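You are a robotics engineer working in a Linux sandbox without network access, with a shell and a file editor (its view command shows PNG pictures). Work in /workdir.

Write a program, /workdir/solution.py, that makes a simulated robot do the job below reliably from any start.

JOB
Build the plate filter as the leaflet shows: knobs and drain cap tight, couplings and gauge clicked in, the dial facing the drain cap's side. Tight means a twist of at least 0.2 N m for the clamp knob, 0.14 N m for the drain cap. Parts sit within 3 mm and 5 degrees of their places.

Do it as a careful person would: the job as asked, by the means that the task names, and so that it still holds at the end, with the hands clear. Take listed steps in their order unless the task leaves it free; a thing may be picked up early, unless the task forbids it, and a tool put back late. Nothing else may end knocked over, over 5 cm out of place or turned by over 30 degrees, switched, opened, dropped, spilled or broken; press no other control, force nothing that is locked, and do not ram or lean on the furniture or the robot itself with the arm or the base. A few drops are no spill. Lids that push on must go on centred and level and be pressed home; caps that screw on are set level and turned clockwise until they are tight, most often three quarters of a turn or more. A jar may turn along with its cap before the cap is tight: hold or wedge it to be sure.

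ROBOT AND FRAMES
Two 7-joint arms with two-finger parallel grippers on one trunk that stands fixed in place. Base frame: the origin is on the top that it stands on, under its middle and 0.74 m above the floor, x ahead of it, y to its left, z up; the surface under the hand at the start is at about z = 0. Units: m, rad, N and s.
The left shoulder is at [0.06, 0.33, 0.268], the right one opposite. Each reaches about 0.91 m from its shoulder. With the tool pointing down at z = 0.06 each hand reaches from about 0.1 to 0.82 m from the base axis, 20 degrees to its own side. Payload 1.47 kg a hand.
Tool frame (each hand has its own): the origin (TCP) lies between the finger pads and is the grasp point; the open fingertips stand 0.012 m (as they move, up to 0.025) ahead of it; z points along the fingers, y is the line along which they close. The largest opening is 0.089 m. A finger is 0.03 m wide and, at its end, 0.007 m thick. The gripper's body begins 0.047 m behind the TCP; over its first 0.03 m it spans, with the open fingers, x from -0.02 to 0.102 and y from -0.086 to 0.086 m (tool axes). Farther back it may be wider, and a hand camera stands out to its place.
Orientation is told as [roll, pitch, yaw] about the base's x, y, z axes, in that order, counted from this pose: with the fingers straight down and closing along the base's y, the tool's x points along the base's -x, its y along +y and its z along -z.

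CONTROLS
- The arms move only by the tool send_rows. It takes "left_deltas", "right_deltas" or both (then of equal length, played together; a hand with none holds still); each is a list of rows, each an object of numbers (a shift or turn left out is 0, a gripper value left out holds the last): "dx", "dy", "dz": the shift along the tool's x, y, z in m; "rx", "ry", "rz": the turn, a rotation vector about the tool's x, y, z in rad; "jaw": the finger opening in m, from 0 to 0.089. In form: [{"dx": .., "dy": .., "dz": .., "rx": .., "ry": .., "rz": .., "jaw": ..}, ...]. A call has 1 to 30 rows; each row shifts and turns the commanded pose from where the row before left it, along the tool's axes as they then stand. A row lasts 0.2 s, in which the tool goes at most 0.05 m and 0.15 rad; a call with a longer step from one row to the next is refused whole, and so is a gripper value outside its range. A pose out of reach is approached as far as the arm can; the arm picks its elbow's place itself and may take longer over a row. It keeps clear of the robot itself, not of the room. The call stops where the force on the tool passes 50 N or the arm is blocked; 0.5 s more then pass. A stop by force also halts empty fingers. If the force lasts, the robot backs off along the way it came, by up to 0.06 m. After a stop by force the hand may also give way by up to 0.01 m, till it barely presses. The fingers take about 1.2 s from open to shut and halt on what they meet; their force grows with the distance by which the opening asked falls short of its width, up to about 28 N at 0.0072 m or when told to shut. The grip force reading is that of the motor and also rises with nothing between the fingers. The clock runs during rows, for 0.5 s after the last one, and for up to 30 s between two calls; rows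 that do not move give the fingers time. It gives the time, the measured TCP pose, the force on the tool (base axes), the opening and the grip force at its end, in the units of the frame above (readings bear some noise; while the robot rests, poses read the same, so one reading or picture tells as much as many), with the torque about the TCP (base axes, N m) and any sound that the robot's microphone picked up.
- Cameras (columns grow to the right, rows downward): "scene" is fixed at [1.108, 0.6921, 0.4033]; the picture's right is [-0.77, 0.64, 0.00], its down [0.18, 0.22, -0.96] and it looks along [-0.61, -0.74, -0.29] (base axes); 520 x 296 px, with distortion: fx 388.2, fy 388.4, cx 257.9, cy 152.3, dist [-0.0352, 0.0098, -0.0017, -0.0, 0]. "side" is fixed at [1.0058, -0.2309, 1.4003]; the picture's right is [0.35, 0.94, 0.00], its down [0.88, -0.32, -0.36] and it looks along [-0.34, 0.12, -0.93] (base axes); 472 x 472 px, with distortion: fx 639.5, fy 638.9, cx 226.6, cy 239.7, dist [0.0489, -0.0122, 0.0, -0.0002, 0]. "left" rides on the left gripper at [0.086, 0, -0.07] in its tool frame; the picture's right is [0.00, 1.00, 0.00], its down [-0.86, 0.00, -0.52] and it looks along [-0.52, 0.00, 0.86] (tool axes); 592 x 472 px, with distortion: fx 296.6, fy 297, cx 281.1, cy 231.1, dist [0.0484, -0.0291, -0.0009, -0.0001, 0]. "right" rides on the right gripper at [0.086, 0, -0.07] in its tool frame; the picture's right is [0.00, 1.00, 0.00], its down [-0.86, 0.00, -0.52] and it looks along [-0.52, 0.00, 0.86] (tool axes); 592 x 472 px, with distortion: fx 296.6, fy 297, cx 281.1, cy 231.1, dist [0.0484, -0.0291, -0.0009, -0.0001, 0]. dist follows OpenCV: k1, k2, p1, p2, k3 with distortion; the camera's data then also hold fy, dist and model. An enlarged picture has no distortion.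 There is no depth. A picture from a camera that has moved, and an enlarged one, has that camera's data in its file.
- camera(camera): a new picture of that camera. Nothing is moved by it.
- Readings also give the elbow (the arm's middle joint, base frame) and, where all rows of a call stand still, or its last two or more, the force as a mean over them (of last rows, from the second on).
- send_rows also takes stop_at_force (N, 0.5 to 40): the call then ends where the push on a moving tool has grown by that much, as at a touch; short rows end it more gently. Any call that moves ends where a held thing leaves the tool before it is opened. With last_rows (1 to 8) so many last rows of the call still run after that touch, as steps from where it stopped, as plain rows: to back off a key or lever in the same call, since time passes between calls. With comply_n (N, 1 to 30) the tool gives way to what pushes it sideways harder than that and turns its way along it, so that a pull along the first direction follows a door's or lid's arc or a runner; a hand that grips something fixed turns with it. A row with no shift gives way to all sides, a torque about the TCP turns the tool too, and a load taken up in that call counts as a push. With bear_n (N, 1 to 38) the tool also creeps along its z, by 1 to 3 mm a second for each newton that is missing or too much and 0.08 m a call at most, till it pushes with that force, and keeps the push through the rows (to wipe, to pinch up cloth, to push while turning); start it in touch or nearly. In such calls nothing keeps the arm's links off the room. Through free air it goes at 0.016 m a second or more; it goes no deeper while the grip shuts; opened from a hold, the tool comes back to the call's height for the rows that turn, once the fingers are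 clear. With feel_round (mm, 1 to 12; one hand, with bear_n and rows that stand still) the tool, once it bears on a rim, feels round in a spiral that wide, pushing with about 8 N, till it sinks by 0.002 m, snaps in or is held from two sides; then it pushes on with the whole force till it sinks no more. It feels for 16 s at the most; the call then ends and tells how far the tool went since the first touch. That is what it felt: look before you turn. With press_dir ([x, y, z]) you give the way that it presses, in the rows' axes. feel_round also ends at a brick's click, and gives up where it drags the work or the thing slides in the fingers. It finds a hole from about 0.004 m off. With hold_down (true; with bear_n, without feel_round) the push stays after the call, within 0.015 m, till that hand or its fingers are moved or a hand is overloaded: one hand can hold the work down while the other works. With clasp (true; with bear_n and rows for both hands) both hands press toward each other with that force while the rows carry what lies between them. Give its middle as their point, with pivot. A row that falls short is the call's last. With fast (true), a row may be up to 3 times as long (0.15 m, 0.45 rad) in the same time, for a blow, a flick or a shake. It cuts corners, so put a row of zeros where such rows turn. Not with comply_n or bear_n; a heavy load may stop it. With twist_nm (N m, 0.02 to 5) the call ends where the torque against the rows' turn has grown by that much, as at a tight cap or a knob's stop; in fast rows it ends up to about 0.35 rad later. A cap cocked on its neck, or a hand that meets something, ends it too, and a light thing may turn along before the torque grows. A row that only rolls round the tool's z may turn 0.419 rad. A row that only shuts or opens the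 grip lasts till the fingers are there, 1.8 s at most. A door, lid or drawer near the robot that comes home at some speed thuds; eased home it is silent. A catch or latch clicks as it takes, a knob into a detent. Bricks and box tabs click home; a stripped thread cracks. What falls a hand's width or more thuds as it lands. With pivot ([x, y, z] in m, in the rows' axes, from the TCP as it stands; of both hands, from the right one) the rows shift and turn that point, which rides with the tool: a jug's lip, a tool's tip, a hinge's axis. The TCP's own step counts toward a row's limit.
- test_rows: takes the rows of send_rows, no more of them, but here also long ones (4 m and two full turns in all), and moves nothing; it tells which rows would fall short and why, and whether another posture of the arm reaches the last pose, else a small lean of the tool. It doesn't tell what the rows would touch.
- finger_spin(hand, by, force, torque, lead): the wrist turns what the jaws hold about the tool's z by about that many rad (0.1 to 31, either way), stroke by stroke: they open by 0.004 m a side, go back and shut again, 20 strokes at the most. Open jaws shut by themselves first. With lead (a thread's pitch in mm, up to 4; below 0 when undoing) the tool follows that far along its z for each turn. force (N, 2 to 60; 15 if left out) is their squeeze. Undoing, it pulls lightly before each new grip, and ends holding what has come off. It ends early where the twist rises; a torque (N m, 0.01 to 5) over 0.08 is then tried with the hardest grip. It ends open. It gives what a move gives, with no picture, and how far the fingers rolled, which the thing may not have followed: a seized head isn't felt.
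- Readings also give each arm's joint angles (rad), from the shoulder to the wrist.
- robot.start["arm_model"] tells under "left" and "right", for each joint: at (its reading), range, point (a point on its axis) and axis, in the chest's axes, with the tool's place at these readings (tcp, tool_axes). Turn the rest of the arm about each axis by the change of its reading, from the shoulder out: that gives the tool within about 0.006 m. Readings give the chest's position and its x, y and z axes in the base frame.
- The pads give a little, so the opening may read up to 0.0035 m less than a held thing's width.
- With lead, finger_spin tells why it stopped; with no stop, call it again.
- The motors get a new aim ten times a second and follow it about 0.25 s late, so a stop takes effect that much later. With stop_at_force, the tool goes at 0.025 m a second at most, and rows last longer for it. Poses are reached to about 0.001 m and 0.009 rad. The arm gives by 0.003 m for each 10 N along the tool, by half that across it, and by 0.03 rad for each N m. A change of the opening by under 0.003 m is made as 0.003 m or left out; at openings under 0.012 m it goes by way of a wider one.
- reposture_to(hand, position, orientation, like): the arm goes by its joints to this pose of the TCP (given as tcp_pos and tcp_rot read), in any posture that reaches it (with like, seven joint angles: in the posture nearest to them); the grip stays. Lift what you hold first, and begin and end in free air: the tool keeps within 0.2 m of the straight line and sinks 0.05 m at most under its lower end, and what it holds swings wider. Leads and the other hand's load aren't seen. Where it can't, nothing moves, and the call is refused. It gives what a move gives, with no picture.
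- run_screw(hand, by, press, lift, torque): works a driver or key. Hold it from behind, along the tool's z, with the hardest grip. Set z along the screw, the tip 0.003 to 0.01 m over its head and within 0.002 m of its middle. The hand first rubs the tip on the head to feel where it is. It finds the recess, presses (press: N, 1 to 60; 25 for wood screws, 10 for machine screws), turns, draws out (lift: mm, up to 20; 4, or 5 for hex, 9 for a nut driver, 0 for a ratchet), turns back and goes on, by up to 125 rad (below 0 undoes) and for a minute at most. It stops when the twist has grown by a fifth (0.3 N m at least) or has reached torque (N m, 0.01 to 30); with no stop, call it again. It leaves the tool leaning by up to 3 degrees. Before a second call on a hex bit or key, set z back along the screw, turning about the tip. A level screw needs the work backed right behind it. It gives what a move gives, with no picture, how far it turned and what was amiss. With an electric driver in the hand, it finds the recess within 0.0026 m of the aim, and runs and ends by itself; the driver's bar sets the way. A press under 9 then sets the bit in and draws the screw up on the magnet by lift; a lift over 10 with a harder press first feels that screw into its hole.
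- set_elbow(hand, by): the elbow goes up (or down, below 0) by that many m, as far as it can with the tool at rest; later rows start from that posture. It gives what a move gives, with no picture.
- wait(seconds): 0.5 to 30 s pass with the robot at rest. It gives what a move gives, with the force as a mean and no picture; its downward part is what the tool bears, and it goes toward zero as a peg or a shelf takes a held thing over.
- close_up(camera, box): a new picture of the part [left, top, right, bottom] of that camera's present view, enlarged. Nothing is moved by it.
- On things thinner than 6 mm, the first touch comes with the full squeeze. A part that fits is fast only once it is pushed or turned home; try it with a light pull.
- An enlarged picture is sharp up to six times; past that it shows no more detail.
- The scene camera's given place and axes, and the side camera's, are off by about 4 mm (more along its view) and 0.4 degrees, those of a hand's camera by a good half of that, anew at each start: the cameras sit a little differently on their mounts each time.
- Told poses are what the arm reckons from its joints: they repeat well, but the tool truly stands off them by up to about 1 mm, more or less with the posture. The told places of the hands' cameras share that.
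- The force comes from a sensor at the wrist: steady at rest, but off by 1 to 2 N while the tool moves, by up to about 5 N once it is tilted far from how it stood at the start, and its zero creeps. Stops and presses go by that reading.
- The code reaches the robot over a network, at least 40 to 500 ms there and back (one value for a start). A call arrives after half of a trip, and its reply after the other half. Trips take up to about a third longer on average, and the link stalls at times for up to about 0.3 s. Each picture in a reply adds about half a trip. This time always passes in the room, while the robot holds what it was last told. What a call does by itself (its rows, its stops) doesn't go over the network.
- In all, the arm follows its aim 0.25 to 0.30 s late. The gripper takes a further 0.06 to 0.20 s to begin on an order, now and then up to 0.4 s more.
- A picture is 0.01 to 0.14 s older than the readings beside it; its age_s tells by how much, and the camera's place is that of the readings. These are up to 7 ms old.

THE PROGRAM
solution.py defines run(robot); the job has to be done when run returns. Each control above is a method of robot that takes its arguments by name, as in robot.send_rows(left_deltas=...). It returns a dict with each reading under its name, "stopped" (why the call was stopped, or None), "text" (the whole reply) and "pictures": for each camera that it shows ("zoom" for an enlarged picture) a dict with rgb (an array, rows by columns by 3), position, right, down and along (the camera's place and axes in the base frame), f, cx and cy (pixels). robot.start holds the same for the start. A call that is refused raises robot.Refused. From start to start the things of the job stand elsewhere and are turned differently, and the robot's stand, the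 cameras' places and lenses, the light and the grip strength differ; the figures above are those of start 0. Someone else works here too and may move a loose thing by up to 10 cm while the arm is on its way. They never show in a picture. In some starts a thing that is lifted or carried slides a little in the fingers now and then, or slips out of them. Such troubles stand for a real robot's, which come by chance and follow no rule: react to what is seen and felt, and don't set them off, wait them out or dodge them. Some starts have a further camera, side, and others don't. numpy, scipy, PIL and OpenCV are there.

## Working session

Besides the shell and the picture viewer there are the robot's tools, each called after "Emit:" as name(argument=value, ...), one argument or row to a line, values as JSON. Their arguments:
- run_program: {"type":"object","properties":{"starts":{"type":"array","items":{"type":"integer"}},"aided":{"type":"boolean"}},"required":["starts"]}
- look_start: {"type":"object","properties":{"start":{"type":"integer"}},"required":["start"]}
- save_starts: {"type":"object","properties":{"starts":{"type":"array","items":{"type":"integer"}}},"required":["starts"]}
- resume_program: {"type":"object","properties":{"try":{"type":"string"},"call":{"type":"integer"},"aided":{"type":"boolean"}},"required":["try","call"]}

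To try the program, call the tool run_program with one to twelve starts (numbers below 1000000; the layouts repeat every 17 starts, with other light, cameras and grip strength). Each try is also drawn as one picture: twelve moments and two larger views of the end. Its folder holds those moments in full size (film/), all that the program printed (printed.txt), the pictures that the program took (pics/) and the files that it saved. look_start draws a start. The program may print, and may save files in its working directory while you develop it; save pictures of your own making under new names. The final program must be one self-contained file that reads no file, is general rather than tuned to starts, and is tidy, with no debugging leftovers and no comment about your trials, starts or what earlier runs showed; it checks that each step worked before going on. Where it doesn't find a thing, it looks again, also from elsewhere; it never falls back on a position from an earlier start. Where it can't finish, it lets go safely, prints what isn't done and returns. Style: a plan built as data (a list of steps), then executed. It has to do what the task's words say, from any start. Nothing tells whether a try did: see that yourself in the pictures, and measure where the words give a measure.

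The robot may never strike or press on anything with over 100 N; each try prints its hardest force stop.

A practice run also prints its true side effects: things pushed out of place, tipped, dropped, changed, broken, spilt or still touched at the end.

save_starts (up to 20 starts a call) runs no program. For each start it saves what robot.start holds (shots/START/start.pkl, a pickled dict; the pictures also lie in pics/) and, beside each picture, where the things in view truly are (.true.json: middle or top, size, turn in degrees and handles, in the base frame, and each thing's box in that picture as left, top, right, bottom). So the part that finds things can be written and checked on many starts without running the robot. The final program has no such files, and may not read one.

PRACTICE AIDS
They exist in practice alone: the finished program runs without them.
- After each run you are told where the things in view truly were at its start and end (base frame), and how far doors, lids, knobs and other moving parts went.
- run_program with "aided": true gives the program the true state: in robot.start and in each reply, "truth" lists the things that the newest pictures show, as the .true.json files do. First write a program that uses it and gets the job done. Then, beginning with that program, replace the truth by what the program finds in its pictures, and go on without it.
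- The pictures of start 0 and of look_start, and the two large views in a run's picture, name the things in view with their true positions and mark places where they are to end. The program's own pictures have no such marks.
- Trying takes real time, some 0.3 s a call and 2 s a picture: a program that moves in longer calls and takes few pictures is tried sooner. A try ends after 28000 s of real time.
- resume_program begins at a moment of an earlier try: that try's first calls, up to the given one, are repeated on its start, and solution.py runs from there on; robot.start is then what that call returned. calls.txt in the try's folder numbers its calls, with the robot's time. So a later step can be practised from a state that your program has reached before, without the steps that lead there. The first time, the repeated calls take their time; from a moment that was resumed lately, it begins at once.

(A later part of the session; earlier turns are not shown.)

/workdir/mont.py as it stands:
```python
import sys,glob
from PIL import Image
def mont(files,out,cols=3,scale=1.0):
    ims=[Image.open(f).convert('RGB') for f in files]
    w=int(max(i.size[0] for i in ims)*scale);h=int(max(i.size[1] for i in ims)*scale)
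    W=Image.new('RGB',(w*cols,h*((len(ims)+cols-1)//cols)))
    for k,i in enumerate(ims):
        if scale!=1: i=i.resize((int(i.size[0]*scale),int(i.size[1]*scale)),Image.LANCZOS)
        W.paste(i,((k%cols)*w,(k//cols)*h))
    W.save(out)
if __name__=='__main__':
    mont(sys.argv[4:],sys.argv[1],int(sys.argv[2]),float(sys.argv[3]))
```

```bash
cd /workdir && cat src/b_shapes.py
```

```text
# ---------------------------------------------------------------- shapes of the kit

def circle(radius, centre=(0, 0), lobes=0, depth=0.0):
    a = np.linspace(0, 2 * np.pi, int(np.clip(radius * 3.3, 20, 72)), endpoint=False)
    r = radius + depth * np.cos(lobes * a)
    return np.column_stack([r * np.cos(a), r * np.sin(a)]) + centre


def lozenge(waist, end, span, count=96):
    """Outline round a middle circle and two end circles that lie on the y axis."""
    points = np.vstack([circle(waist), circle(end, (0, span)), circle(end, (0, -span))])
    hull = points[cv2.convexHull(points.astype(np.float32), returnPoints=False)[:, 0]]
    hull = np.vstack([hull, hull[:1]])
    run = np.concatenate([[0], np.cumsum(np.linalg.norm(np.diff(hull, axis=0), axis=1))])
    at = np.linspace(0, run[-1], count, endpoint=False)
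    return np.column_stack([np.interp(at, run, hull[:, k]) for k in (0, 1)])


def rectangle(x0, x1, y0, y1, per_side=14):
    corners = np.array([(x0, y0), (x1, y0), (x1, y1), (x0, y1), (x0, y0)], float)
    return np.vstack([np.linspace(a, b, per_side, endpoint=False) for a, b in itertools.pairwise(corners)])


class Shape:
    """A thing as solids and visible edges. It is described in mm, z up as built, and kept in m."""

    def __init__(self, middle, rough=0.0):
        self.middle, self.rough = Z * middle * MM, rough * MM      # rough: how far the true edges stray from these
        self.cones, self.prisms, self.bores = [], [], []
        self.points, self.tangents, self.skin = np.empty((0, 3)), np.empty((0, 3)), np.empty((0, 3))

    def edge(self, outline, height, place=np.eye(4)):
        points = apply(place, np.column_stack([outline, np.full(len(outline), height)]) * MM)
        self.points = np.vstack([self.points, points])
        self.tangents = np.vstack([self.tangents, unit(np.roll(points, -1, 0) - np.roll(points, 1, 0))])
        return self

    def cone(self, r0, h0, r1, h1, place=np.eye(4), outlined=True):
        self.cones.append((place, r0 * MM, h0 * MM, r1 * MM, h1 * MM, outlined))
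        for t in np.linspace(0, 1, 2 + int((h1 - h0) / 5)):
            ring = circle(r0 + t * (r1 - r0))[::2]
            ring = np.column_stack([ring, np.full(len(ring), h0 + t * (h1 - h0))])
            self.skin = np.vstack([self.skin, apply(place, ring * MM)])
        return self

    def bore(self, radius, height, centre=(0, 0)):
        """A hole's edge at the bottom of its chamfer."""
        self.bores.append((np.array(centre) * MM, radius * MM, height * MM))
        return self.edge(circle(radius, centre), height)

    def prism(self, outline, h0, h1):
        side = np.roll(outline, -1, 0) - outline
        normals = unit(np.column_stack([side[:, 1], -side[:, 0]]))
        normals *= np.sign(np.sum(normals * (outline - outline.mean(0)), axis=1))[:, None]
        normals = np.unique(normals[::3].round(5), axis=0)
        self.prisms.append((normals, np.max(outline @ normals.T, axis=0) * MM, h0 * MM, h1 * MM))
        for h in (h0, h1):
            self.skin = np.vstack([self.skin, np.column_stack([outline, np.full(len(outline), h)]) * MM])
        return self

    @cached_property
    def reach(self):
        """The radius of a ball round the middle that holds it all."""
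        return np.linalg.norm(self.skin - self.middle, axis=1).max()

    @cached_property
    def top(self):
        return self.skin[:, 2].max()

    def distance(self, points):
        """Signed distance from the solids, short rather than long near their corners."""
        d = np.full(points.shape[:-1], np.inf)
        for place, r0, h0, r1, h1, _ in self.cones:
            q = (points - place[:3, 3]) @ place[:3, :3]
            h = q[..., 2]
            side = np.hypot(q[..., 0], q[..., 1]) - (r0 + (r1 - r0) * np.clip((h - h0) / (h1 - h0), 0, 1))
            d = np.minimum(d, np.maximum(side, np.maximum(h0 - h, h - h1)))
        level, h = points.reshape(-1, 3)[:, :2].T, points[..., 2]
        for normals, offsets, h0, h1 in self.prisms:
            side = (normals @ level - offsets[:, None]).max(axis=0).reshape(h.shape)
            d = np.minimum(d, np.maximum(side, np.maximum(h0 - h, h - h1)))
        return d

    def hides(self, points, eye, skip=0.5 * MM):
        steps = np.concatenate([skip * 1.7 ** np.arange(5), np.arange(7, 75, 4) * MM])
        rays = points[:, None] + unit(eye - points)[:, None] * steps[None, :, None]
        inside = self.distance(rays) < -0.12 * MM
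        for centre, radius, height in self.bores:
            rise = rays[..., 2] - height
            inside &= (rise < 0) | (np.linalg.norm(rays[..., :2] - centre, axis=-1) > radius + rise)
        return np.any(inside, axis=1)

    def edges_from(self, eye):
        """All edge points with their tangents: the fixed edges, and the outlines of the round parts."""
        points, tangents = [self.points], [self.tangents]
        for place, r0, h0, r1, h1, outlined in self.cones:
            e = (eye - place[:3, 3]) @ place[:3, :3]
            slope = (r1 - r0) / (h1 - h0)
            cosine = (r0 + slope * (e[2] - h0)) / max(np.hypot(e[0], e[1]), 1e-9)
            if not outlined or abs(cosine) > 0.9:
                continue
            count = int(np.clip((h1 - h0) / (1.6 * MM), 2, 20))
            t = (np.arange(count)[:, None] + 0.5) / count
            for sign in (-1, 1):
                out = heading(np.arctan2(e[1], e[0]) + sign * np.arccos(cosine))
                a, b = apply(place, [out * r0 + Z * h0, out * r1 + Z * h1])
                points.append(a + t * (b - a))
                tangents.append(np.tile(unit(b - a), (count, 1)))
        return np.vstack(points), np.vstack(tangents)


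def at(x, y):
    return frame(p=(x * MM, y * MM, 0))


ROD_SPAN, ROD_TOP, PEDESTAL_TOP = 42, 125, 29.7
PORT_X, PORT_SPAN, PORT_TOP, NIPPLE_TOP, BASE_TOP = 66, 62, 36.5, 32.5, 21
LAYER, PLATE_FLOOR, HEAD_THICKNESS, HEAD_TOP, PLUG = 14, 8, 14, 30, 14.2
MAT = (-127, 198, -416, 420)
MAT_THICKNESS = 8
SIDEWAYS = frame(turn(Y * np.pi / 2), Z * 54 * MM)


def base_shape():
    """The base, from the mat's top midway between the rods; x points to the drain's side."""
    s = Shape(20)
    for outline, foot, top in ((rectangle(-37.6, 85.4, -83.5, 83.5), 0, BASE_TOP),
                               (rectangle(-27.8, 27.8, -55.8, 55.8), BASE_TOP, PEDESTAL_TOP)):
        s.prism(outline, foot, top - 0.8).edge(outline, top - 0.7)
    for side in (-1, 1):
        port, rod = at(PORT_X, side * PORT_SPAN), at(0, side * ROD_SPAN)
        s.cone(10.9, BASE_TOP, 10.9, PORT_TOP, port).edge(circle(10.9), PORT_TOP, port).edge(circle(10.9), BASE_TOP, port)
        s.bore(5.4, PORT_TOP - 1.5, (PORT_X, side * PORT_SPAN))
        s.cone(3.8, PEDESTAL_TOP, 3.8, ROD_TOP - 1.2, rod).edge(circle(3), ROD_TOP, rod)
    nipple = at(PORT_X, 0)
    s.cone(8, BASE_TOP, 8, NIPPLE_TOP - 1, nipple)
    return s.edge(circle(6.75), NIPPLE_TOP, nipple).edge(circle(4), NIPPLE_TOP, nipple)


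def mat_shape():
    """The mat with its cups, pad pedestals and plate rails, in the base's frame."""
    s = Shape(0).prism(rectangle(*MAT, per_side=150), -MAT_THICKNESS, 0)
    for x, y in ((-90, 150), (-90, 220), (-50, 310)):
        s.cone(10, 0, 10, 16, at(x, y))
    for x, y in ((65, 150), (65, 230), (145, 150), (145, 230), (145, 310)):
        s.cone(16, 0, 16, 8, at(x, y))
    for x, y, side in itertools.product((-65, 35, 135), (-335, -190), (-24, 24)):
        s.prism(rectangle(x - 26, x + 26, y + side - 2.5, y + side + 2.5, per_side=9), 0, 7)
    return s


def room_shape():
    """What the hands keep out of: the bench top, the higher bench at the left, the clutter at the back right."""
    s = Shape(0).prism(rectangle(-700, 245, -900, 700, per_side=3), -60, -MAT_THICKNESS)
    s.prism(rectangle(-700, 500, 505, 1200, per_side=60), -60, 175)
    s.prism(rectangle(-700, 500, 560, 1200, per_side=60), 175, 250)
    return s.prism(rectangle(-400, -145, -600, -290, per_side=24), -10, 70)


def leaflet_shape():
    """The leaflet's board, upright on the middle of its lower edge, facing x."""
    s = Shape(150)
    for h in range(0, 297, 27):
        s.prism(rectangle(-12, 0, -210, 210, per_side=24), h, h + 27)
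    s.prisms = [s.prisms[0][:2] + (0, 297 * MM)]
    return s


def flange(thickness, middle):
    outline = lozenge(27.9, 11.9, ROD_SPAN)
    s = Shape(middle).prism(outline, 0, thickness).edge(outline, thickness - 0.3).edge(outline, 0.3)
    for side in (-1, 1):
        s.edge(circle(4.7, (0, side * ROD_SPAN)), thickness)
    return s


def plate_shape():
    s = flange(PLATE_FLOOR, 5).cone(27.5, PLATE_FLOOR, 27.5, 10.5, outlined=False)
    return s.edge(circle(27.8), 10.8).edge(circle(25.2), 11)


def head_shape():
    s = flange(HEAD_THICKNESS, 10).cone(11, HEAD_THICKNESS, 11, HEAD_TOP)
    return s.edge(circle(11), HEAD_TOP).edge(circle(6.8), HEAD_TOP).bore(5.4, HEAD_TOP - 1.5)


def pad_shape():
    return Shape(3).cone(22.9, 0.7, 22.9, 5.3).edge(circle(22.9), 5.3).edge(circle(22.9), 0.7)


def knob_shape():
    s = Shape(20).cone(8.4, 0, 8.4, 19.5).cone(12.5, 19.5, 12.5, 29.5, outlined=False)
    s.edge(circle(8.4), 0).edge(circle(8.4), 3.5).edge(circle(12.4, lobes=6, depth=1.18), 30)
    for height in (19.5, 28.5):
        star = circle(13.9, lobes=6, depth=1.18)
        s.edge(star, height)
        s.skin = np.vstack([s.skin, s.points[-len(star):]])
    return s


def cap_shape():
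    s = Shape(8.5, rough=0.5).cone(13.15, 0, 13.15, 15.6).cone(13.1, 15.6, 12, 16.9, outlined=False)
    for height in (0, 11, 15.6):
        s.edge(circle(13.1), height)
    return s.edge(circle(12.1), 16.9)


def plug(s):
    return s.cone(3.1, 0, 5, 2.9).cone(5, 2.9, 5, PLUG).edge(circle(3.1), 0)


def coupling_shape():
    s = plug(Shape(21.2, rough=0.3)).cone(9.95, 14.9, 9.95, 27.7).edge(circle(9.8), 14.8).edge(circle(9.8), 27.8)
    for height in (28, 35, 42):
        s.cone(5.1, height, 4.1, height + 7).edge(circle(5.1), height)
    return s.edge(circle(4.1), 49).edge(circle(2.9), 49)


def gauge_shape():
    """The gauge, its dial facing x."""
    s = plug(Shape(45)).cone(7.8, PLUG, 7.8, 35).edge(circle(7.8), PLUG).cone(20, -7.6, 20, 7.6, SIDEWAYS)
    for side in (-1, 1):
        s.edge(circle(20), side * 7.6, SIDEWAYS).edge(circle(18.6), side * 9.1, SIDEWAYS)
    return s


BASE, MAT_SHAPE, ROOM, LEAFLET = base_shape(), mat_shape(), room_shape(), leaflet_shape()
LEAFLET_LEAN = frame(turn(-Y * np.radians(30)))


@dataclass(eq=False)
class Kind:
    name: str
    family: str
    shape: Shape
    count: int
    colours: tuple        # what it may look like, in the light and in the shade
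    cues: tuple           # sets of colours whose patches lead to it
    painted: tuple        # radius, foot and top (mm) of a stretch of the axis that has its colours
    blob: tuple           # least and greatest area (mm^2) of a patch that may be this kind


PLATE, PAD, COUPLING = plate_shape(), pad_shape(), coupling_shape()
LIGHT, DARK, AMBER = ("white", "steel"), ("grey", "black"), ("orange", "brown")
KINDS = {k.name: k for k in (
    Kind("feed plate", "plate", PLATE, 3, AMBER, (AMBER,), (22, 8, 9), (900, 9000)),
    Kind("drain plate", "plate", PLATE, 2, LIGHT, (LIGHT,), (22, 8, 9), (900, 9000)),
    Kind("coarse pad", "pad", PAD, 2, ("brown",), (("brown",),), (20, 5, 6), (500, 5000)),
    Kind("fine pad", "pad", PAD, 3, LIGHT, (("white",), LIGHT), (20, 5, 6), (500, 5000)),
    Kind("head", "head", head_shape(), 1, LIGHT + DARK, (LIGHT, LIGHT + DARK), (24, 13, 14), (900, 9000)),
    Kind("knob", "knob", knob_shape(), 2, DARK + ("steel",), (DARK + ("steel",), ("shade",)), (11, 20, 30), (40, 1900)),
    Kind("drain cap", "cap", cap_shape(), 1, ("yellow",), (("yellow",),), (11, 5, 16), (200, 1600)),
    Kind("red coupling", "coupling", COUPLING, 1, ("red",), (("red",),), (8.5, 16, 26), (70, 900)),
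    Kind("blue coupling", "coupling", COUPLING, 1, ("blue",), (("blue",),), (8.5, 16, 26), (70, 900)),
    Kind("gauge", "gauge", gauge_shape(), 1, ("yellow",), (("yellow",),), (5, 15, 30), (80, 900)),
)}


@dataclass(eq=False)
class Part:
    kind: Kind
    pose: np.ndarray
    score: float = 0.0

    @property
    def middle(self):
        return apply(self.pose, self.kind.shape.middle)
```

```bash
cd /workdir && cat src/f_clutter.py; for s in 1 2 3 5 6 7 9 10 11 12 13 14; do echo "$s $(stat -c %y runs/034_start$s/dbg.txt | cut -c12-19) $(tail -1 runs/034_start$s/dbg.txt)"; done
```

```text
# ---------------------------------------------------------------- keeping the hand clear

BODY = [(np.add(lo, hi) / 2 * MM, np.subtract(hi, lo) / 2 * MM) for lo, hi in (
    ((-30, -53, -90), (30, 53, -45)), ((-43, -53, -165), (43, 53, -88)), ((-65, -21, -124), (-30, 21, -79)),
    ((68, -18, -108), (111, 18, -60)), ((52, -18, -125), (75, 18, -92)), ((30, -18, -165), (100, 18, -105)))]
CORNERS = np.array(list(itertools.product((-1, 1), repeat=3)))
TIP_EDGES = np.array(list(itertools.product(np.linspace(-1, 1, 9), (-1, 1), (0.5, 1))))


class Clutter:
    """Everything that a hand might meet, as shapes with their poses."""

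    def __init__(self, things):
        self.things = [(shape, inverse(pose)) for shape, pose in things]
        self.middles = np.array([apply(pose, shape.middle) for shape, pose in things])
        self.reaches = np.array([[shape.reach] for shape, _ in things])
        self.cloud = np.asfortranarray(np.vstack([apply(pose, shape.skin) for shape, pose in things]))

    def distance(self, points, within=0.03):
        """How far each point is from the nearest thing, up to a limit."""
        d = np.full(len(points), within)
        for (shape, to_shape), close in zip(self.things, cdist(self.middles, points) < self.reaches + within):
            if close.any():
                d[close] = np.minimum(d[close], shape.distance(apply(to_shape, points[close])))
        return d

    def gaps(self, arm, tool, opening, load=None):
        """The least gap that the hand and wrist leave at a pose, and the gap to the things' edges alone."""
        boxes = finger_boxes(opening) + BODY
        if load is not None:
            skin = apply(load.pose, load.kind.shape.skin)
            boxes.append(((skin.max(0) + skin.min(0)) / 2, (skin.max(0) - skin.min(0)) / 2))
        cloud = tool[:3, :3].T @ (self.cloud.T - tool[:3, 3:])
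        cloud = cloud[:, (np.abs(cloud[0] - 0.02) < 0.115) & (np.abs(cloud[1]) < 0.115) & (np.abs(cloud[2] + 0.04) < 0.15)]
        to_edges = 0.03
        for middle, half in boxes if cloud.size else ():
            out = [np.abs(cloud[k] - middle[k]) - half[k] for k in range(3)]
            outside = np.sqrt(sum(np.maximum(each, 0) ** 2 for each in out))
            to_edges = min(to_edges, (outside + np.minimum(np.maximum.reduce(out), 0)).min())
        if to_edges < 0:
            return to_edges, to_edges
        probes = np.vstack([m + h * CORNERS for m, h in boxes] + [m + h * TIP_EDGES for m, h in boxes[:2]])
        end, way = arm.forearm(tool)
        balls = np.array([apply(tool, (0, 0, -0.19)), apply(tool, WRIST), end, end - 0.09 * way, end - 0.18 * way])
        to_wrist = (self.distance(balls, 0.12) - (0.055, 0.065, 0.08, 0.075, 0.07)).min()
        return min(to_edges, to_wrist, self.distance(apply(tool, probes)).min()), to_edges

    def in_sight(self, point, eye):
        ray = point + unit(eye - point) * np.arange(0.02, np.linalg.norm(eye - point), 0.005)[:, None]
        return self.distance(ray).min() > 0.004


# ---------------------------------------------------------------- ways to hold a part

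@dataclass(eq=False)
class Grip:
    tool: np.ndarray      # the tool's pose in the part's frame
    width: float
    cost: float


def grip(width, height, depth=0.0, lean=0.0, slide=0.0, camera=0.0, cost=0.0):
    """A grip (mm, degrees) with the fingertips reaching by depth past a height on the axis, the hand leant toward x."""
    R = tool_axes(np.radians(camera), Y * np.radians(lean))
    tips = Z * height + R[:, 2] * depth + R[:, 0] * slide
    return Grip(frame(R, tips * MM - R[:, 2] * fingertip(width * MM)), width * MM, cost)


def grips(width, heights, leans=(0,), depths=(0,), slides=(0,), cameras=(0,), cost=0.0):
    """Every blend of these choices; the earlier entries of each list are the better ones."""
    choices = itertools.product(*map(enumerate, (heights, leans, depths, slides, cameras)))
    return [grip(width, height, depth, lean, slide, camera, cost + 0.7 * h + 0.15 * i + 0.35 * j + 0.15 * k + 0.2 * n)
            for (h, height), (i, lean), (j, depth), (k, slide), (n, camera) in choices]


GRIPS = {       # with which a part can be put in its place
    "plate": grips(56, (1, 2.2, 4, 6, 7.8), cameras=(90,))
    + grips(56, (1, 2.2, 4, 7.8), slides=(0, 9, -9), cameras=(101, 79, 112, 68), cost=1.2),
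    "head": grips(56, (2, 4, 7, 9.5), cameras=(90,)) + grips(56, (4, 9.5), slides=(0, 9, -9), cameras=(105, 75), cost=1.8),
    "pad": grips(46, (1.4,)) + grips(46, (2.6, 3.8), cost=1.5),
    "knob": grips(27.5, (16, 21)),
    "cap": grips(25.7, (4, 8)) + grips(25.7, (7,), (15, 25), cameras=(0, 180), cost=0.6),
    "coupling": grips(20, (22,), (60, 68, 52, 75), (2.5, 1.2), (0, -3, -6), (180,))
    + grips(20, (22,), (45, 38), (2.5, 1.2), (6, 9), cost=0.8),
    "gauge": grips(40, (54,), (50, 60, 42, 70), (3, 1, -1.5), (8, 4))
    + grips(40, (54,), (62, 69, 75), (3, 1, -1.5), (-7, -3), (180,)),
}
BOTH_WAYS, ENDWISE = (0, 180), (90, 270)
SPARE_GRIPS = {     # with which it can only be laid down elsewhere, or another way up
    "knob": grips(28.5, (24.5,), (45, 60, 90, 120, 135), (8, 5, 2), (0,), BOTH_WAYS, 1)
    + grips(28.5, (24.5,), (90,), (5, 2), (9, -9), BOTH_WAYS, 1.5) + grips(16.8, (3,), (90,), (4, 1), (0,), BOTH_WAYS, 1.5)
    + grips(30, (15,), (90,), (4, 0, -3), (0, 8, -8), ENDWISE, 1.5) + grips(28.5, (28,), (180,), cost=1),
    "cap": grips(25.7, (9,), (45, 60, 90, 135), (3,), (0,), BOTH_WAYS, 1) + grips(17, (8.5,), (90,), (3, -3), (0,), ENDWISE, 1.5),
    "coupling": grips(20, (21,), (90, 105, 120), (5, 2.5, 0.6), (0, 7, -7), BOTH_WAYS)
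    + grips(49, (24.5,), (90,), (4, 1), (0, 8, -8), ENDWISE, 1.5),
    "gauge": grips(40, (54,), (90, 105, 120), (5, 1.5, -2.5), (0, 7, -7), BOTH_WAYS)
    + grips(40, (54,), (90,), (4, -2.5), (0,), (28, -28, 152, 208), 0.5) + grips(74, (37,), (90,), (4, 1), (0,), ENDWISE, 2),
}
SPINS = {"plate": spread(2), "head": spread(2), "pad": spread(24), "knob": spread(6), "cap": spread(24),
         "coupling": spread(18), "gauge": spread(2)}
ROUND = ("pad", "cap", "coupling")
LEAST_GAP, WIDE, NARROW = 0.6 * MM, 15 * MM, 7 * MM


@dataclass(eq=False)
class Hold:
    """A grip of an arm on a part at some pose, the part spun about its axis as its symmetry allows."""
    arm: Arm
    grip: Grip
    spin: float
    tool: np.ndarray
    opening: float
    cost: float


def best_hold(clutter, arm, grip, pose, spins, slacks, bias=None):
    """The easiest clear way for an arm to have this grip on a part at a pose, or None."""
    tools = [spun(pose, spin) @ grip.tool for spin in spins]
    costs = [arm.strain(tool) + (bias(spin) if bias else 0) for spin, tool in zip(spins, tools)]
    best = None
    for k in np.argsort(costs):
        if costs[k] >= (best.cost - 0.05 if best else np.inf):
            break
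        for tight, slack in enumerate(slacks):
            cost = costs[k] + 0.5 * tight
            for height, ample in ((0, 5 * MM), (0.015, 14 * MM), (0.04, 14 * MM)):
                gap, room = clutter.gaps(arm, raised(tools[k], height), grip.width + slack)
                cost += max(1 - room / ample, 0) ** 2
                if gap < LEAST_GAP or best and cost >= best.cost:
                    break
            else:
                best = Hold(arm, grip, spins[k], tools[k], grip.width + slack, cost)
    return best


def tilt_of(pose):
    return angle_between(pose[:3, 2], Z)


def squared_up(kind, pose):
    """A round part's pose, spun so that its x points as far up as it can."""
    if kind.family not in ROUND:
        return pose
    up = Z @ pose[:3, :3] + 0.02 * X @ pose[:3, :3]
    return spun(pose, np.arctan2(up[1], up[0]))


def spins_of(kind, pose):
    return spread(12) if kind.family == "knob" and tilt_of(pose) > 0.8 else SPINS[kind.family]
1 04:37:01 1033  1849 2385 === DONE
2 04:29:42  968  1394 1960 === DONE
3 04:33:29 1002  1622 2171 === DONE
5 04:30:18 1038  1436 1996 === DONE
6 04:31:06 1040  1459 2032 === DONE
7 04:30:04 1019  1476 1970 GAVE UP
9 04:31:51  969  1576 2089 === DONE
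10 04:38:06 1129  1937 2469 GAVE UP
11 04:26:31  949  1280 1786 GAVE UP
12 04:33:19  972  1610 2193 === DONE
13 04:32:08 1064  1553 2123 GAVE UP
14 04:34:51 1189  1674 2288 === DONE
```

```bash
cd /workdir && awk '/STEP 17/,0' runs/034_start11/dbg.txt | cut -c1-250 | head -60
```

```text
 785  1113 1556 === STEP 17 red coupling in its port
 785  1113 1556 ROUTE red coupling (618.9 -85.2 17.0|t89.1 y-14.0) pick r(645.7 -91.8 39.4|y-0.247 l0.056,0.240) c0.62 r0.5 o35 put r(569.6 -165.3 64.2|y1.741 l1.290,0.222) c1.00 r-2.4 o27 g0.45 cpu0.5
 791  1120 1563 examine red coupling 0.67 (619.3 -86.1 17.7|t90.9 y-13.9) d [ 0.4 -0.8  0. ] nv 2
 791  1120 1563 examine red coupling 0.67 (619.3 -86.1 17.7|t90.9 y-13.8) d [ 0.  -0.   0.1] nv 2
 791  1120 1563 polished red coupling 0.67 (619.3 -86.1 17.7|t90.9 y-13.9) cpu0.2
 791  1120 1564 ROUTE red coupling (619.3 -86.1 17.7|t90.9 y-13.9) pick r(646.8 -92.7 39.3|y-0.241 l0.062,0.271) c0.79 r0.4 o35 put r(569.6 -165.3 64.2|y1.741 l1.290,0.222) c1.00 r-2.4 o27 g0.45 cpu0.4
 794  1126 1567 send9 {'stop_at_force': 4.5} r(647.5 -92.6 40.3|y-0.239 l0.062,0.274) r0.45 q3 -0.2 e0.38 F[0.  0.2 0.7] T0.0 w34.3 
 795  1128 1571 send1  r(647.4 -93.0 40.1|y-0.239 l0.055,0.269) r0.45 q3 -0.2 e0.38 F[0.3 0.1 0.8] T0.01 w19.9 
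 801  1136 1583 check_load 0.77 (566.8 -143.4 52.6|t0.7 y-80.1) d [ 0.2 -0.7 -0.3] rot [-0.   0.7  0. ]
 802  1136 1584 check_base 0.69 (499.4 -81.1 7.1|t0.0 y0.1) d [-0.8  0.2 -0.9] rot [-0.  -0.   0.4]
 808  1139 1593 settled [ 0.91  0.18 -0.18] 0.0046 q3 0.40
 809  1141 1597 send8 {'stop_at_force': 3.5} r(569.9 -164.2 70.9|y1.759 l1.286,0.224) r-2.48 q3 0.4 e0.42 F[-0.5  0.4  0.6] T-0.04 w19.6 ['stopped in row 6 (right hand): FORCE']
 810  1158 1646 send1 {'bear_n': 9.0, 'feel_round': 3.0, 'press_dir': ''} r(569.1 -163.6 66.1|y1.780 l1.292,0.254) r-2.48 q3 0.4 e0.42 F[ 3.7 -4.7  8.6] T-0.07 w19.6 ['the right tool went since the first touch: [-0.0008, 0.0006, -0.0024]']
 818  1168 1657 sight red coupling 0.52 (565.7 -143.0 37.6|t0.2 y-78.4) d [ 0.9 -1.4 -0.1] nv 1
 818  1168 1657 === STEP 18 red coupling clicked in
 822  1174 1662 check_base 0.77 (500.0 -82.5 6.8|t0.0 y0.1) d [ 0.6 -1.4 -1.2] rot [-0.  0. -0.]
 825  1178 1664 send6 {'stop_at_force': 4.5} r(566.0 -144.5 94.7|y-0.842 l-0.001,0.004) r1.09 q3 -0.3 e0.52 F[0.1 0.  0.7] T0.0 w26.8 
 827  1181 1666 send5 {'stop_at_force': 3.5} r(566.0 -144.0 81.2|y-0.842 l-0.001,0.004) r1.09 q3 -0.3 e0.51 F[0.3 0.  0.9] T0.0 w11.5 
 828  1182 1667  send1  r(566.2 -144.2 78.1|y-0.850 l-0.002,0.005) r1.09 q3 -0.3 e0.51 F[ 0.2 -0.1  0.8] T0.0 w11.5 
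 829  1183 1668  send1  r(565.7 -144.5 75.3|y-0.842 l0.007,-0.005) r1.08 q3 -0.3 e0.51 F[ 0.1 -0.1  0.9] T0.0 w11.5 
 830  1184 1668  send1  r(566.7 -143.7 72.2|y-0.850 l0.002,0.001) r1.09 q3 -0.3 e0.51 F[ 0.3 -0.2  0.7] T-0.01 w11.5 
 831  1185 1669  send1  r(566.0 -143.9 69.6|y-0.840 l-0.005,-0.005) r1.09 q3 -0.3 e0.51 F[0.2 0.1 0.9] T0.0 w11.5 
 832  1186 1670  send1  r(565.9 -144.4 68.3|y-0.850 l0.006,0.000) r1.08 q3 -0.3 e0.51 F[ 0.6 -0.5  3.7] T0.02 w11.5 
 833  1186 1674  send1  r(566.1 -143.6 68.2|y-0.842 l-0.006,-0.000) r1.09 q3 -0.3 e0.51 F[-1.  -0.8  8.4] T-0.03 w11.5 
 834  1187 1677  send1  r(566.3 -143.8 68.2|y-0.843 l0.002,0.002) r1.08 q3 -0.3 e0.51 F[-3.3 -0.6 13.7] T-0.01 w12.0 
 835  1188 1680  send1  r(566.3 -143.8 68.2|y-0.843 l0.004,0.001) r1.08 q3 -0.3 e0.51 F[-3.6 -1.4 18.2] T0.0 w12.0 
 836  1189 1682  send1  r(566.3 -143.6 68.2|y-0.852 l-0.007,-0.003) r1.10 q3 -0.3 e0.51 F[-3.6 -2.1 22.3] T0.07 w12.4 
 837  1190 1685  send1  r(566.1 -143.8 68.3|y-0.845 l0.005,-0.009) r1.08 q3 -0.3 e0.51 F[-3.8 -1.7 26.7] T-0.04 w12.0 
 838  1191 1688  send1  r(565.7 -144.6 68.2|y-0.845 l0.003,-0.004) r1.08 q3 -0.3 e0.51 F[-2.8 -1.6 30.2] T0.06 w12.0 
 839  1192 1691  send1  r(565.5 -144.8 68.2|y-0.845 l0.005,-0.006) r1.08 q3 -0.3 e0.51 F[-3.4 -1.5 34.6] T0.04 w12.4 
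 840  1192 1694  send1  r(565.5 -144.6 68.2|y-0.845 l-0.001,-0.010) r1.09 q3 -0.3 e0.51 F[-0.9 -0.6 37.3] T0.01 w12.4 
 841  1193 1696  send1  r(565.7 -144.8 68.2|y-0.845 l0.008,-0.003) r1.08 q3 -0.3 e0.51 F[ 0.4 -1.  40.8] T0.09 w12.4 
 842  1194 1699  send1  r(565.4 -144.6 68.2|y-0.847 l0.001,-0.011) r1.09 q3 -0.3 e0.51 F[ 1.5 -1.1 43.4] T0.06 w12.4 
 843  1195 1702  send1  r(565.6 -144.8 68.2|y-0.845 l0.006,-0.004) r1.08 q3 -0.3 e0.51 F[ 0.8 -0.7 46.2] T-0.15 w12.4 
 844  1196 1705 PUSH (False, np.float64(-0.015487910749542338))
 848  1200 1708 sight red coupling 0.00 (567.5 -145.6 14.4|t0.9 y-78.5) d [ 1.1 -1.1 -0.4] nv 1
 856  1207 1714 sight red coupling 0.00 (566.0 -144.7 14.2|t0.9 y-78.4) d [-0.2 -0.1 -0.6] nv 2
 856  1207 1715 TROUBLE Trouble('the red coupling did not stay in its seat')
 866  1216 1723 sight red coupling 0.32 (565.3 -143.7 32.0|t0.8 y-0.3) d [-0.7  0.3  1.7] nv 2
 880  1228 1735 stock cpu0.2 MISSING ['red coupling'] gauge 0.69 (468.5 277.6 17.6|t89.5 y-245.1); blue coupling 0.43 (399.3 50.8 2.2|t85.1 y-165.7)
 915  1256 1763 stock cpu0.4 MISSING ['red coupling'] gauge 0.69 (468.5 277.6 17.6|t89.5 y-245.1); blue coupling 0.43 (399.3 50.8 2.2|t85.1 y-165.7)
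 947  1277 1785 stock cpu0.4 MISSING ['red coupling'] gauge 0.69 (468.5 277.6 17.6|t89.5 y-245.1); blue coupling 0.43 (399.3 50.8 2.2|t85.1 y-165.7)
 947  1277 1785 TROUBLE Hopeless('no red coupling is to be seen')
 949  1280 1786 GAVE UP
```

```bash
cd /workdir && ls runs/034_start11/fits | grep -E "^08" ; python mont.py /tmp/m.png 3 0.85 runs/034_start11/fits/0801* runs/034_start11/fits/0802* runs/034_start11/fits/0818* runs/034_start11/fits/0822* runs/034_start11/fits/0848*; grep -h "feel_round" runs/034_start*/dbg.txt | grep -E "l-?(0\.[6-9]|1\.)|,-?(0\.[6-9]|1\.)" | cut -c1-20,75-330 | head -40
```

```text
0801_check_load_77.jpg
0802_check_base_69.jpg
0818_sightred_coupling_52.jpg
0822_check_base_77.jpg
0848_sightred_coupling_00.jpg
0856_sightred_coupling_00.jpg
0866_sightred_coupling_32.jpg
 883  1613 2056 sendr(569.8 -110.5 69.1|y1.754 l1.042,0.188) r-2.43 q3 0.1 e0.46 F[-0.1 -0.3  1.6] T0.12 w19.9 ['the right tool went since the first touch: [0.001, 0.0006, -0.0062]', 'stopped in row 1 (right hand): it sank and bears again, or is held from two sides']
 942  1715 2227 sendr(578.6 9.8 61.9|y2.115 l0.910,0.536) r-2.28 q3 0.1 e0.39 F[-0.1 -0.3 -0.1] T0.05 w19.7 ['the right tool went since the first touch: [0.0009, -0.0022, -0.0062]', 'stops so far: 1, the hardest at 50 N', 'stopped in row 1 (right hand): it sank and bears agai
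 960  1646 2078 sendr(567.8 -165.6 67.8|y1.708 l1.030,0.127) r-2.50 q3 -0.1 e0.47 F[ 0.6 -0.9 -0.9] T0.09 w20.0 ['the right tool went since the first touch: [-0.0027, -0.0025, -0.006]', 'stopped in row 1 (right hand): it sank and bears again, or is held from two sides']
1019  1742 2228 sendr(557.1 0.9 67.5|y-1.061 l-0.930,-0.506) r2.26 q3 -0.2 e0.38 F[ 2.1  0.2 -1.9] T0.02 w20.0 ['the right tool went since the first touch: [0.0001, 0.0007, -0.005]', 'stopped in row 1 (right hand): it sank and bears again, or is held from two sides']
1077  1852 2385 sendr(483.2 -68.6 180.2|y2.524 l-0.620,-1.043) r-0.63 q3 0.0 e0.54 F[ 0.4 -0.1  4.2] T0.08 w39.7 ['the right tool went since the first touch: [0.0021, 0.0004, -0.0011]']
 810  1158 1646 sendr(569.1 -163.6 66.1|y1.780 l1.292,0.254) r-2.48 q3 0.4 e0.42 F[ 3.7 -4.7  8.6] T-0.07 w19.6 ['the right tool went since the first touch: [-0.0008, 0.0006, -0.0024]']
 830  1405 1905 sendr(571.0 36.1 63.9|y1.756 l1.048,0.220) r-2.31 q3 0.1 e0.44 F[ 0.1  1.3 -0.7] T0.1 w19.6 ['the right tool went since the first touch: [0.0011, -0.0002, -0.0061]', 'stopped in row 1 (right hand): it sank and bears again, or is held from two sides']
 885  1493 2044 sendl(569.5 205.2 64.5|y-1.815 l-1.281,0.286) r2.50 q3 0.3 e0.41 F[0.2 0.8 0.8] T0.05 w20.1 ['the left tool went since the first touch: [-0.0002, 0.0007, -0.0026]', 'stopped in row 1 (left hand): it sank and bears again, or is held from two sides']
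 827  1231 1737 sendr(568.0 -169.6 62.8|y1.732 l1.317,0.200) r-2.59 q3 0.0 e0.43 F[-0.8  1.2  5.1] T-0.27 w19.2 ['the right tool went since the first touch: [-0.0008, -0.0046, -0.0036]']
 892  1324 1864 sendl(569.7 7.7 61.0|y-1.777 l-1.309,0.264) r2.48 q3 0.4 e0.41 F[-0.2  1.7  0.9] T-0.04 w19.2 ['the left tool went since the first touch: [0.0001, 0.0009, -0.0045]', 'hardest press of base, trunk or arm so far: 54 N', 'stops so far: 1', 'stopped in row 1 (left
1013  1458 2009 sendr(569.9 -161.4 69.9|y1.704 l1.043,0.155) r-2.48 q3 -0.1 e0.47 F[ 0.9 -0.8 -0.4] T0.12 w20.1 ['the right tool went since the first touch: [0.0009, 0.0, -0.0051]', 'stopped in row 1 (right hand): it sank and bears again, or is held from two sides']
1077  1544 2122 sendl(571.2 3.7 70.2|y-1.787 l-1.047,0.244) r2.33 q3 0.2 e0.44 F[ 0.2 -0.3  2.4] T0.02 w19.5 ['the left tool went since the first touch: [-0.0016, 0.0011, -0.0077]', 'stopped in row 1 (left hand): it sank and bears again, or is held from two sides']
 837  1230 1739 sendr(525.3 -59.3 69.1|y2.151 l0.907,0.568) r-2.52 q3 -0.1 e0.44 F[-0.5 -1.   0.7] T-0.09 w19.5 ['the right tool went since the first touch: [-0.0008, 0.0007, -0.0047]', 'stopped in row 1 (right hand): it sank and bears again, or is held from two sides']
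 896  1312 1856 sendl(519.2 101.0 68.5|y-1.789 l-1.071,0.222) r2.52 q3 0.2 e0.48 F[ 0.7 -2.9  1.9] T-0.14 w19.5 ['the left tool went since the first touch: [0.0, 0.0006, -0.0048]', 'stops so far: 1, the hardest at 50 N', 'stopped in row 1 (left hand): it sank and bears again,
 848  1383 1837 sendr(571.4 -66.7 60.4|y1.798 l1.297,0.307) r-2.50 q3 0.2 e0.41 F[3.9 5.9 2.8] T-0.08 w19.6 ['the right tool went since the first touch: [0.0016, -0.0015, -0.0042]']
 912  1495 2008 sendl(571.8 104.5 60.7|y-1.760 l-1.045,0.238) r2.41 q3 0.1 e0.45 F[0.2 0.3 1.9] T-0.13 w19.6 ['the left tool went since the first touch: [0.0013, 0.0005, -0.0054]', 'stopped in row 1 (left hand): it sank and bears again, or is held from two sides']
 886  1254 1749 sendr(568.9 -165.2 64.3|y1.737 l1.304,0.197) r-2.48 q3 0.5 e0.42 F[ 1.  -1.2  7.4] T-0.03 w20.0 ['the right tool went since the first touch: [-0.0004, -0.0028, -0.0028]', 'the right upper arm leant on something, up to 8 N']
 949  1338 1866 sendl(569.3 3.6 68.1|y-1.791 l-1.045,0.203) r2.42 q3 -0.1 e0.45 F[-0.1  0.6  1.8] T0.01 w20.0 ['the left tool went since the first touch: [-0.0004, -0.0001, -0.0049]', 'stopped in row 1 (left hand): it sank and bears again, or is held from two sides']
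 899  1275 1778 sendl(577.1 -121.9 63.4|y-2.155 l-0.890,0.574) r2.04 q3 0.4 e0.33 F[-1.3  0.  -0.2] T0.08 w19.5 ['the left tool went since the first touch: [0.0007, 0.0005, -0.0051]', 'stopped in row 1 (left hand): it sank and bears again, or is held from two sides']
 958  1358 1900 sendl(568.5 2.9 68.3|y-1.801 l-1.060,0.227) r2.42 q3 -0.1 e0.45 F[-0.3 -0.9  0.8] T0.0 w20.1 ['the left tool went since the first touch: [-0.0002, 0.001, -0.0053]', 'stopped in row 1 (left hand): it sank and bears again, or is held from two sides']
 860  1257 1691 sendr(568.8 -163.4 63.7|y1.778 l1.046,0.202) r-2.47 q3 0.1 e0.46 F[ 0.5 -1.4  0.7] T0.09 w19.8 ['the right tool went since the first touch: [-0.0002, -0.0006, -0.0051]', 'stopped in row 1 (right hand): it sank and bears again, or is held from two sides']
 911  1334 1814 sendr(556.5 2.1 65.0|y-1.099 l-0.950,-0.453) r2.25 q3 -0.2 e0.37 F[ 0.1 -1.4  1. ] T-0.03 w20.1 ['the right tool went since the first touch: [0.0022, 0.0003, -0.0038]', 'stopped in row 1 (right hand): it sank and bears again, or is held from two sides']
 807  1337 1764 sendl(577.9 -123.1 64.6|y-2.151 l-1.038,0.644) r2.13 q3 0.3 e0.31 F[0.5 1.  0.9] T0.01 w19.7 ['the left tool went since the first touch: [0.0001, 0.0007, -0.0045]', 'stopped in row 1 (left hand): it sank and bears again, or is held from two sides']
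 868  1436 1904 sendr(554.2 0.7 65.6|y-1.070 l-0.794,-0.474) r2.18 q3 -0.5 e0.40 F[ 2.7  0.7 -1.1] T-0.25 w19.7 ['the right tool went since the first touch: [-0.0014, 0.0, -0.0048]', 'stopped in row 1 (right hand): it sank and bears again, or is held from two sides']
```

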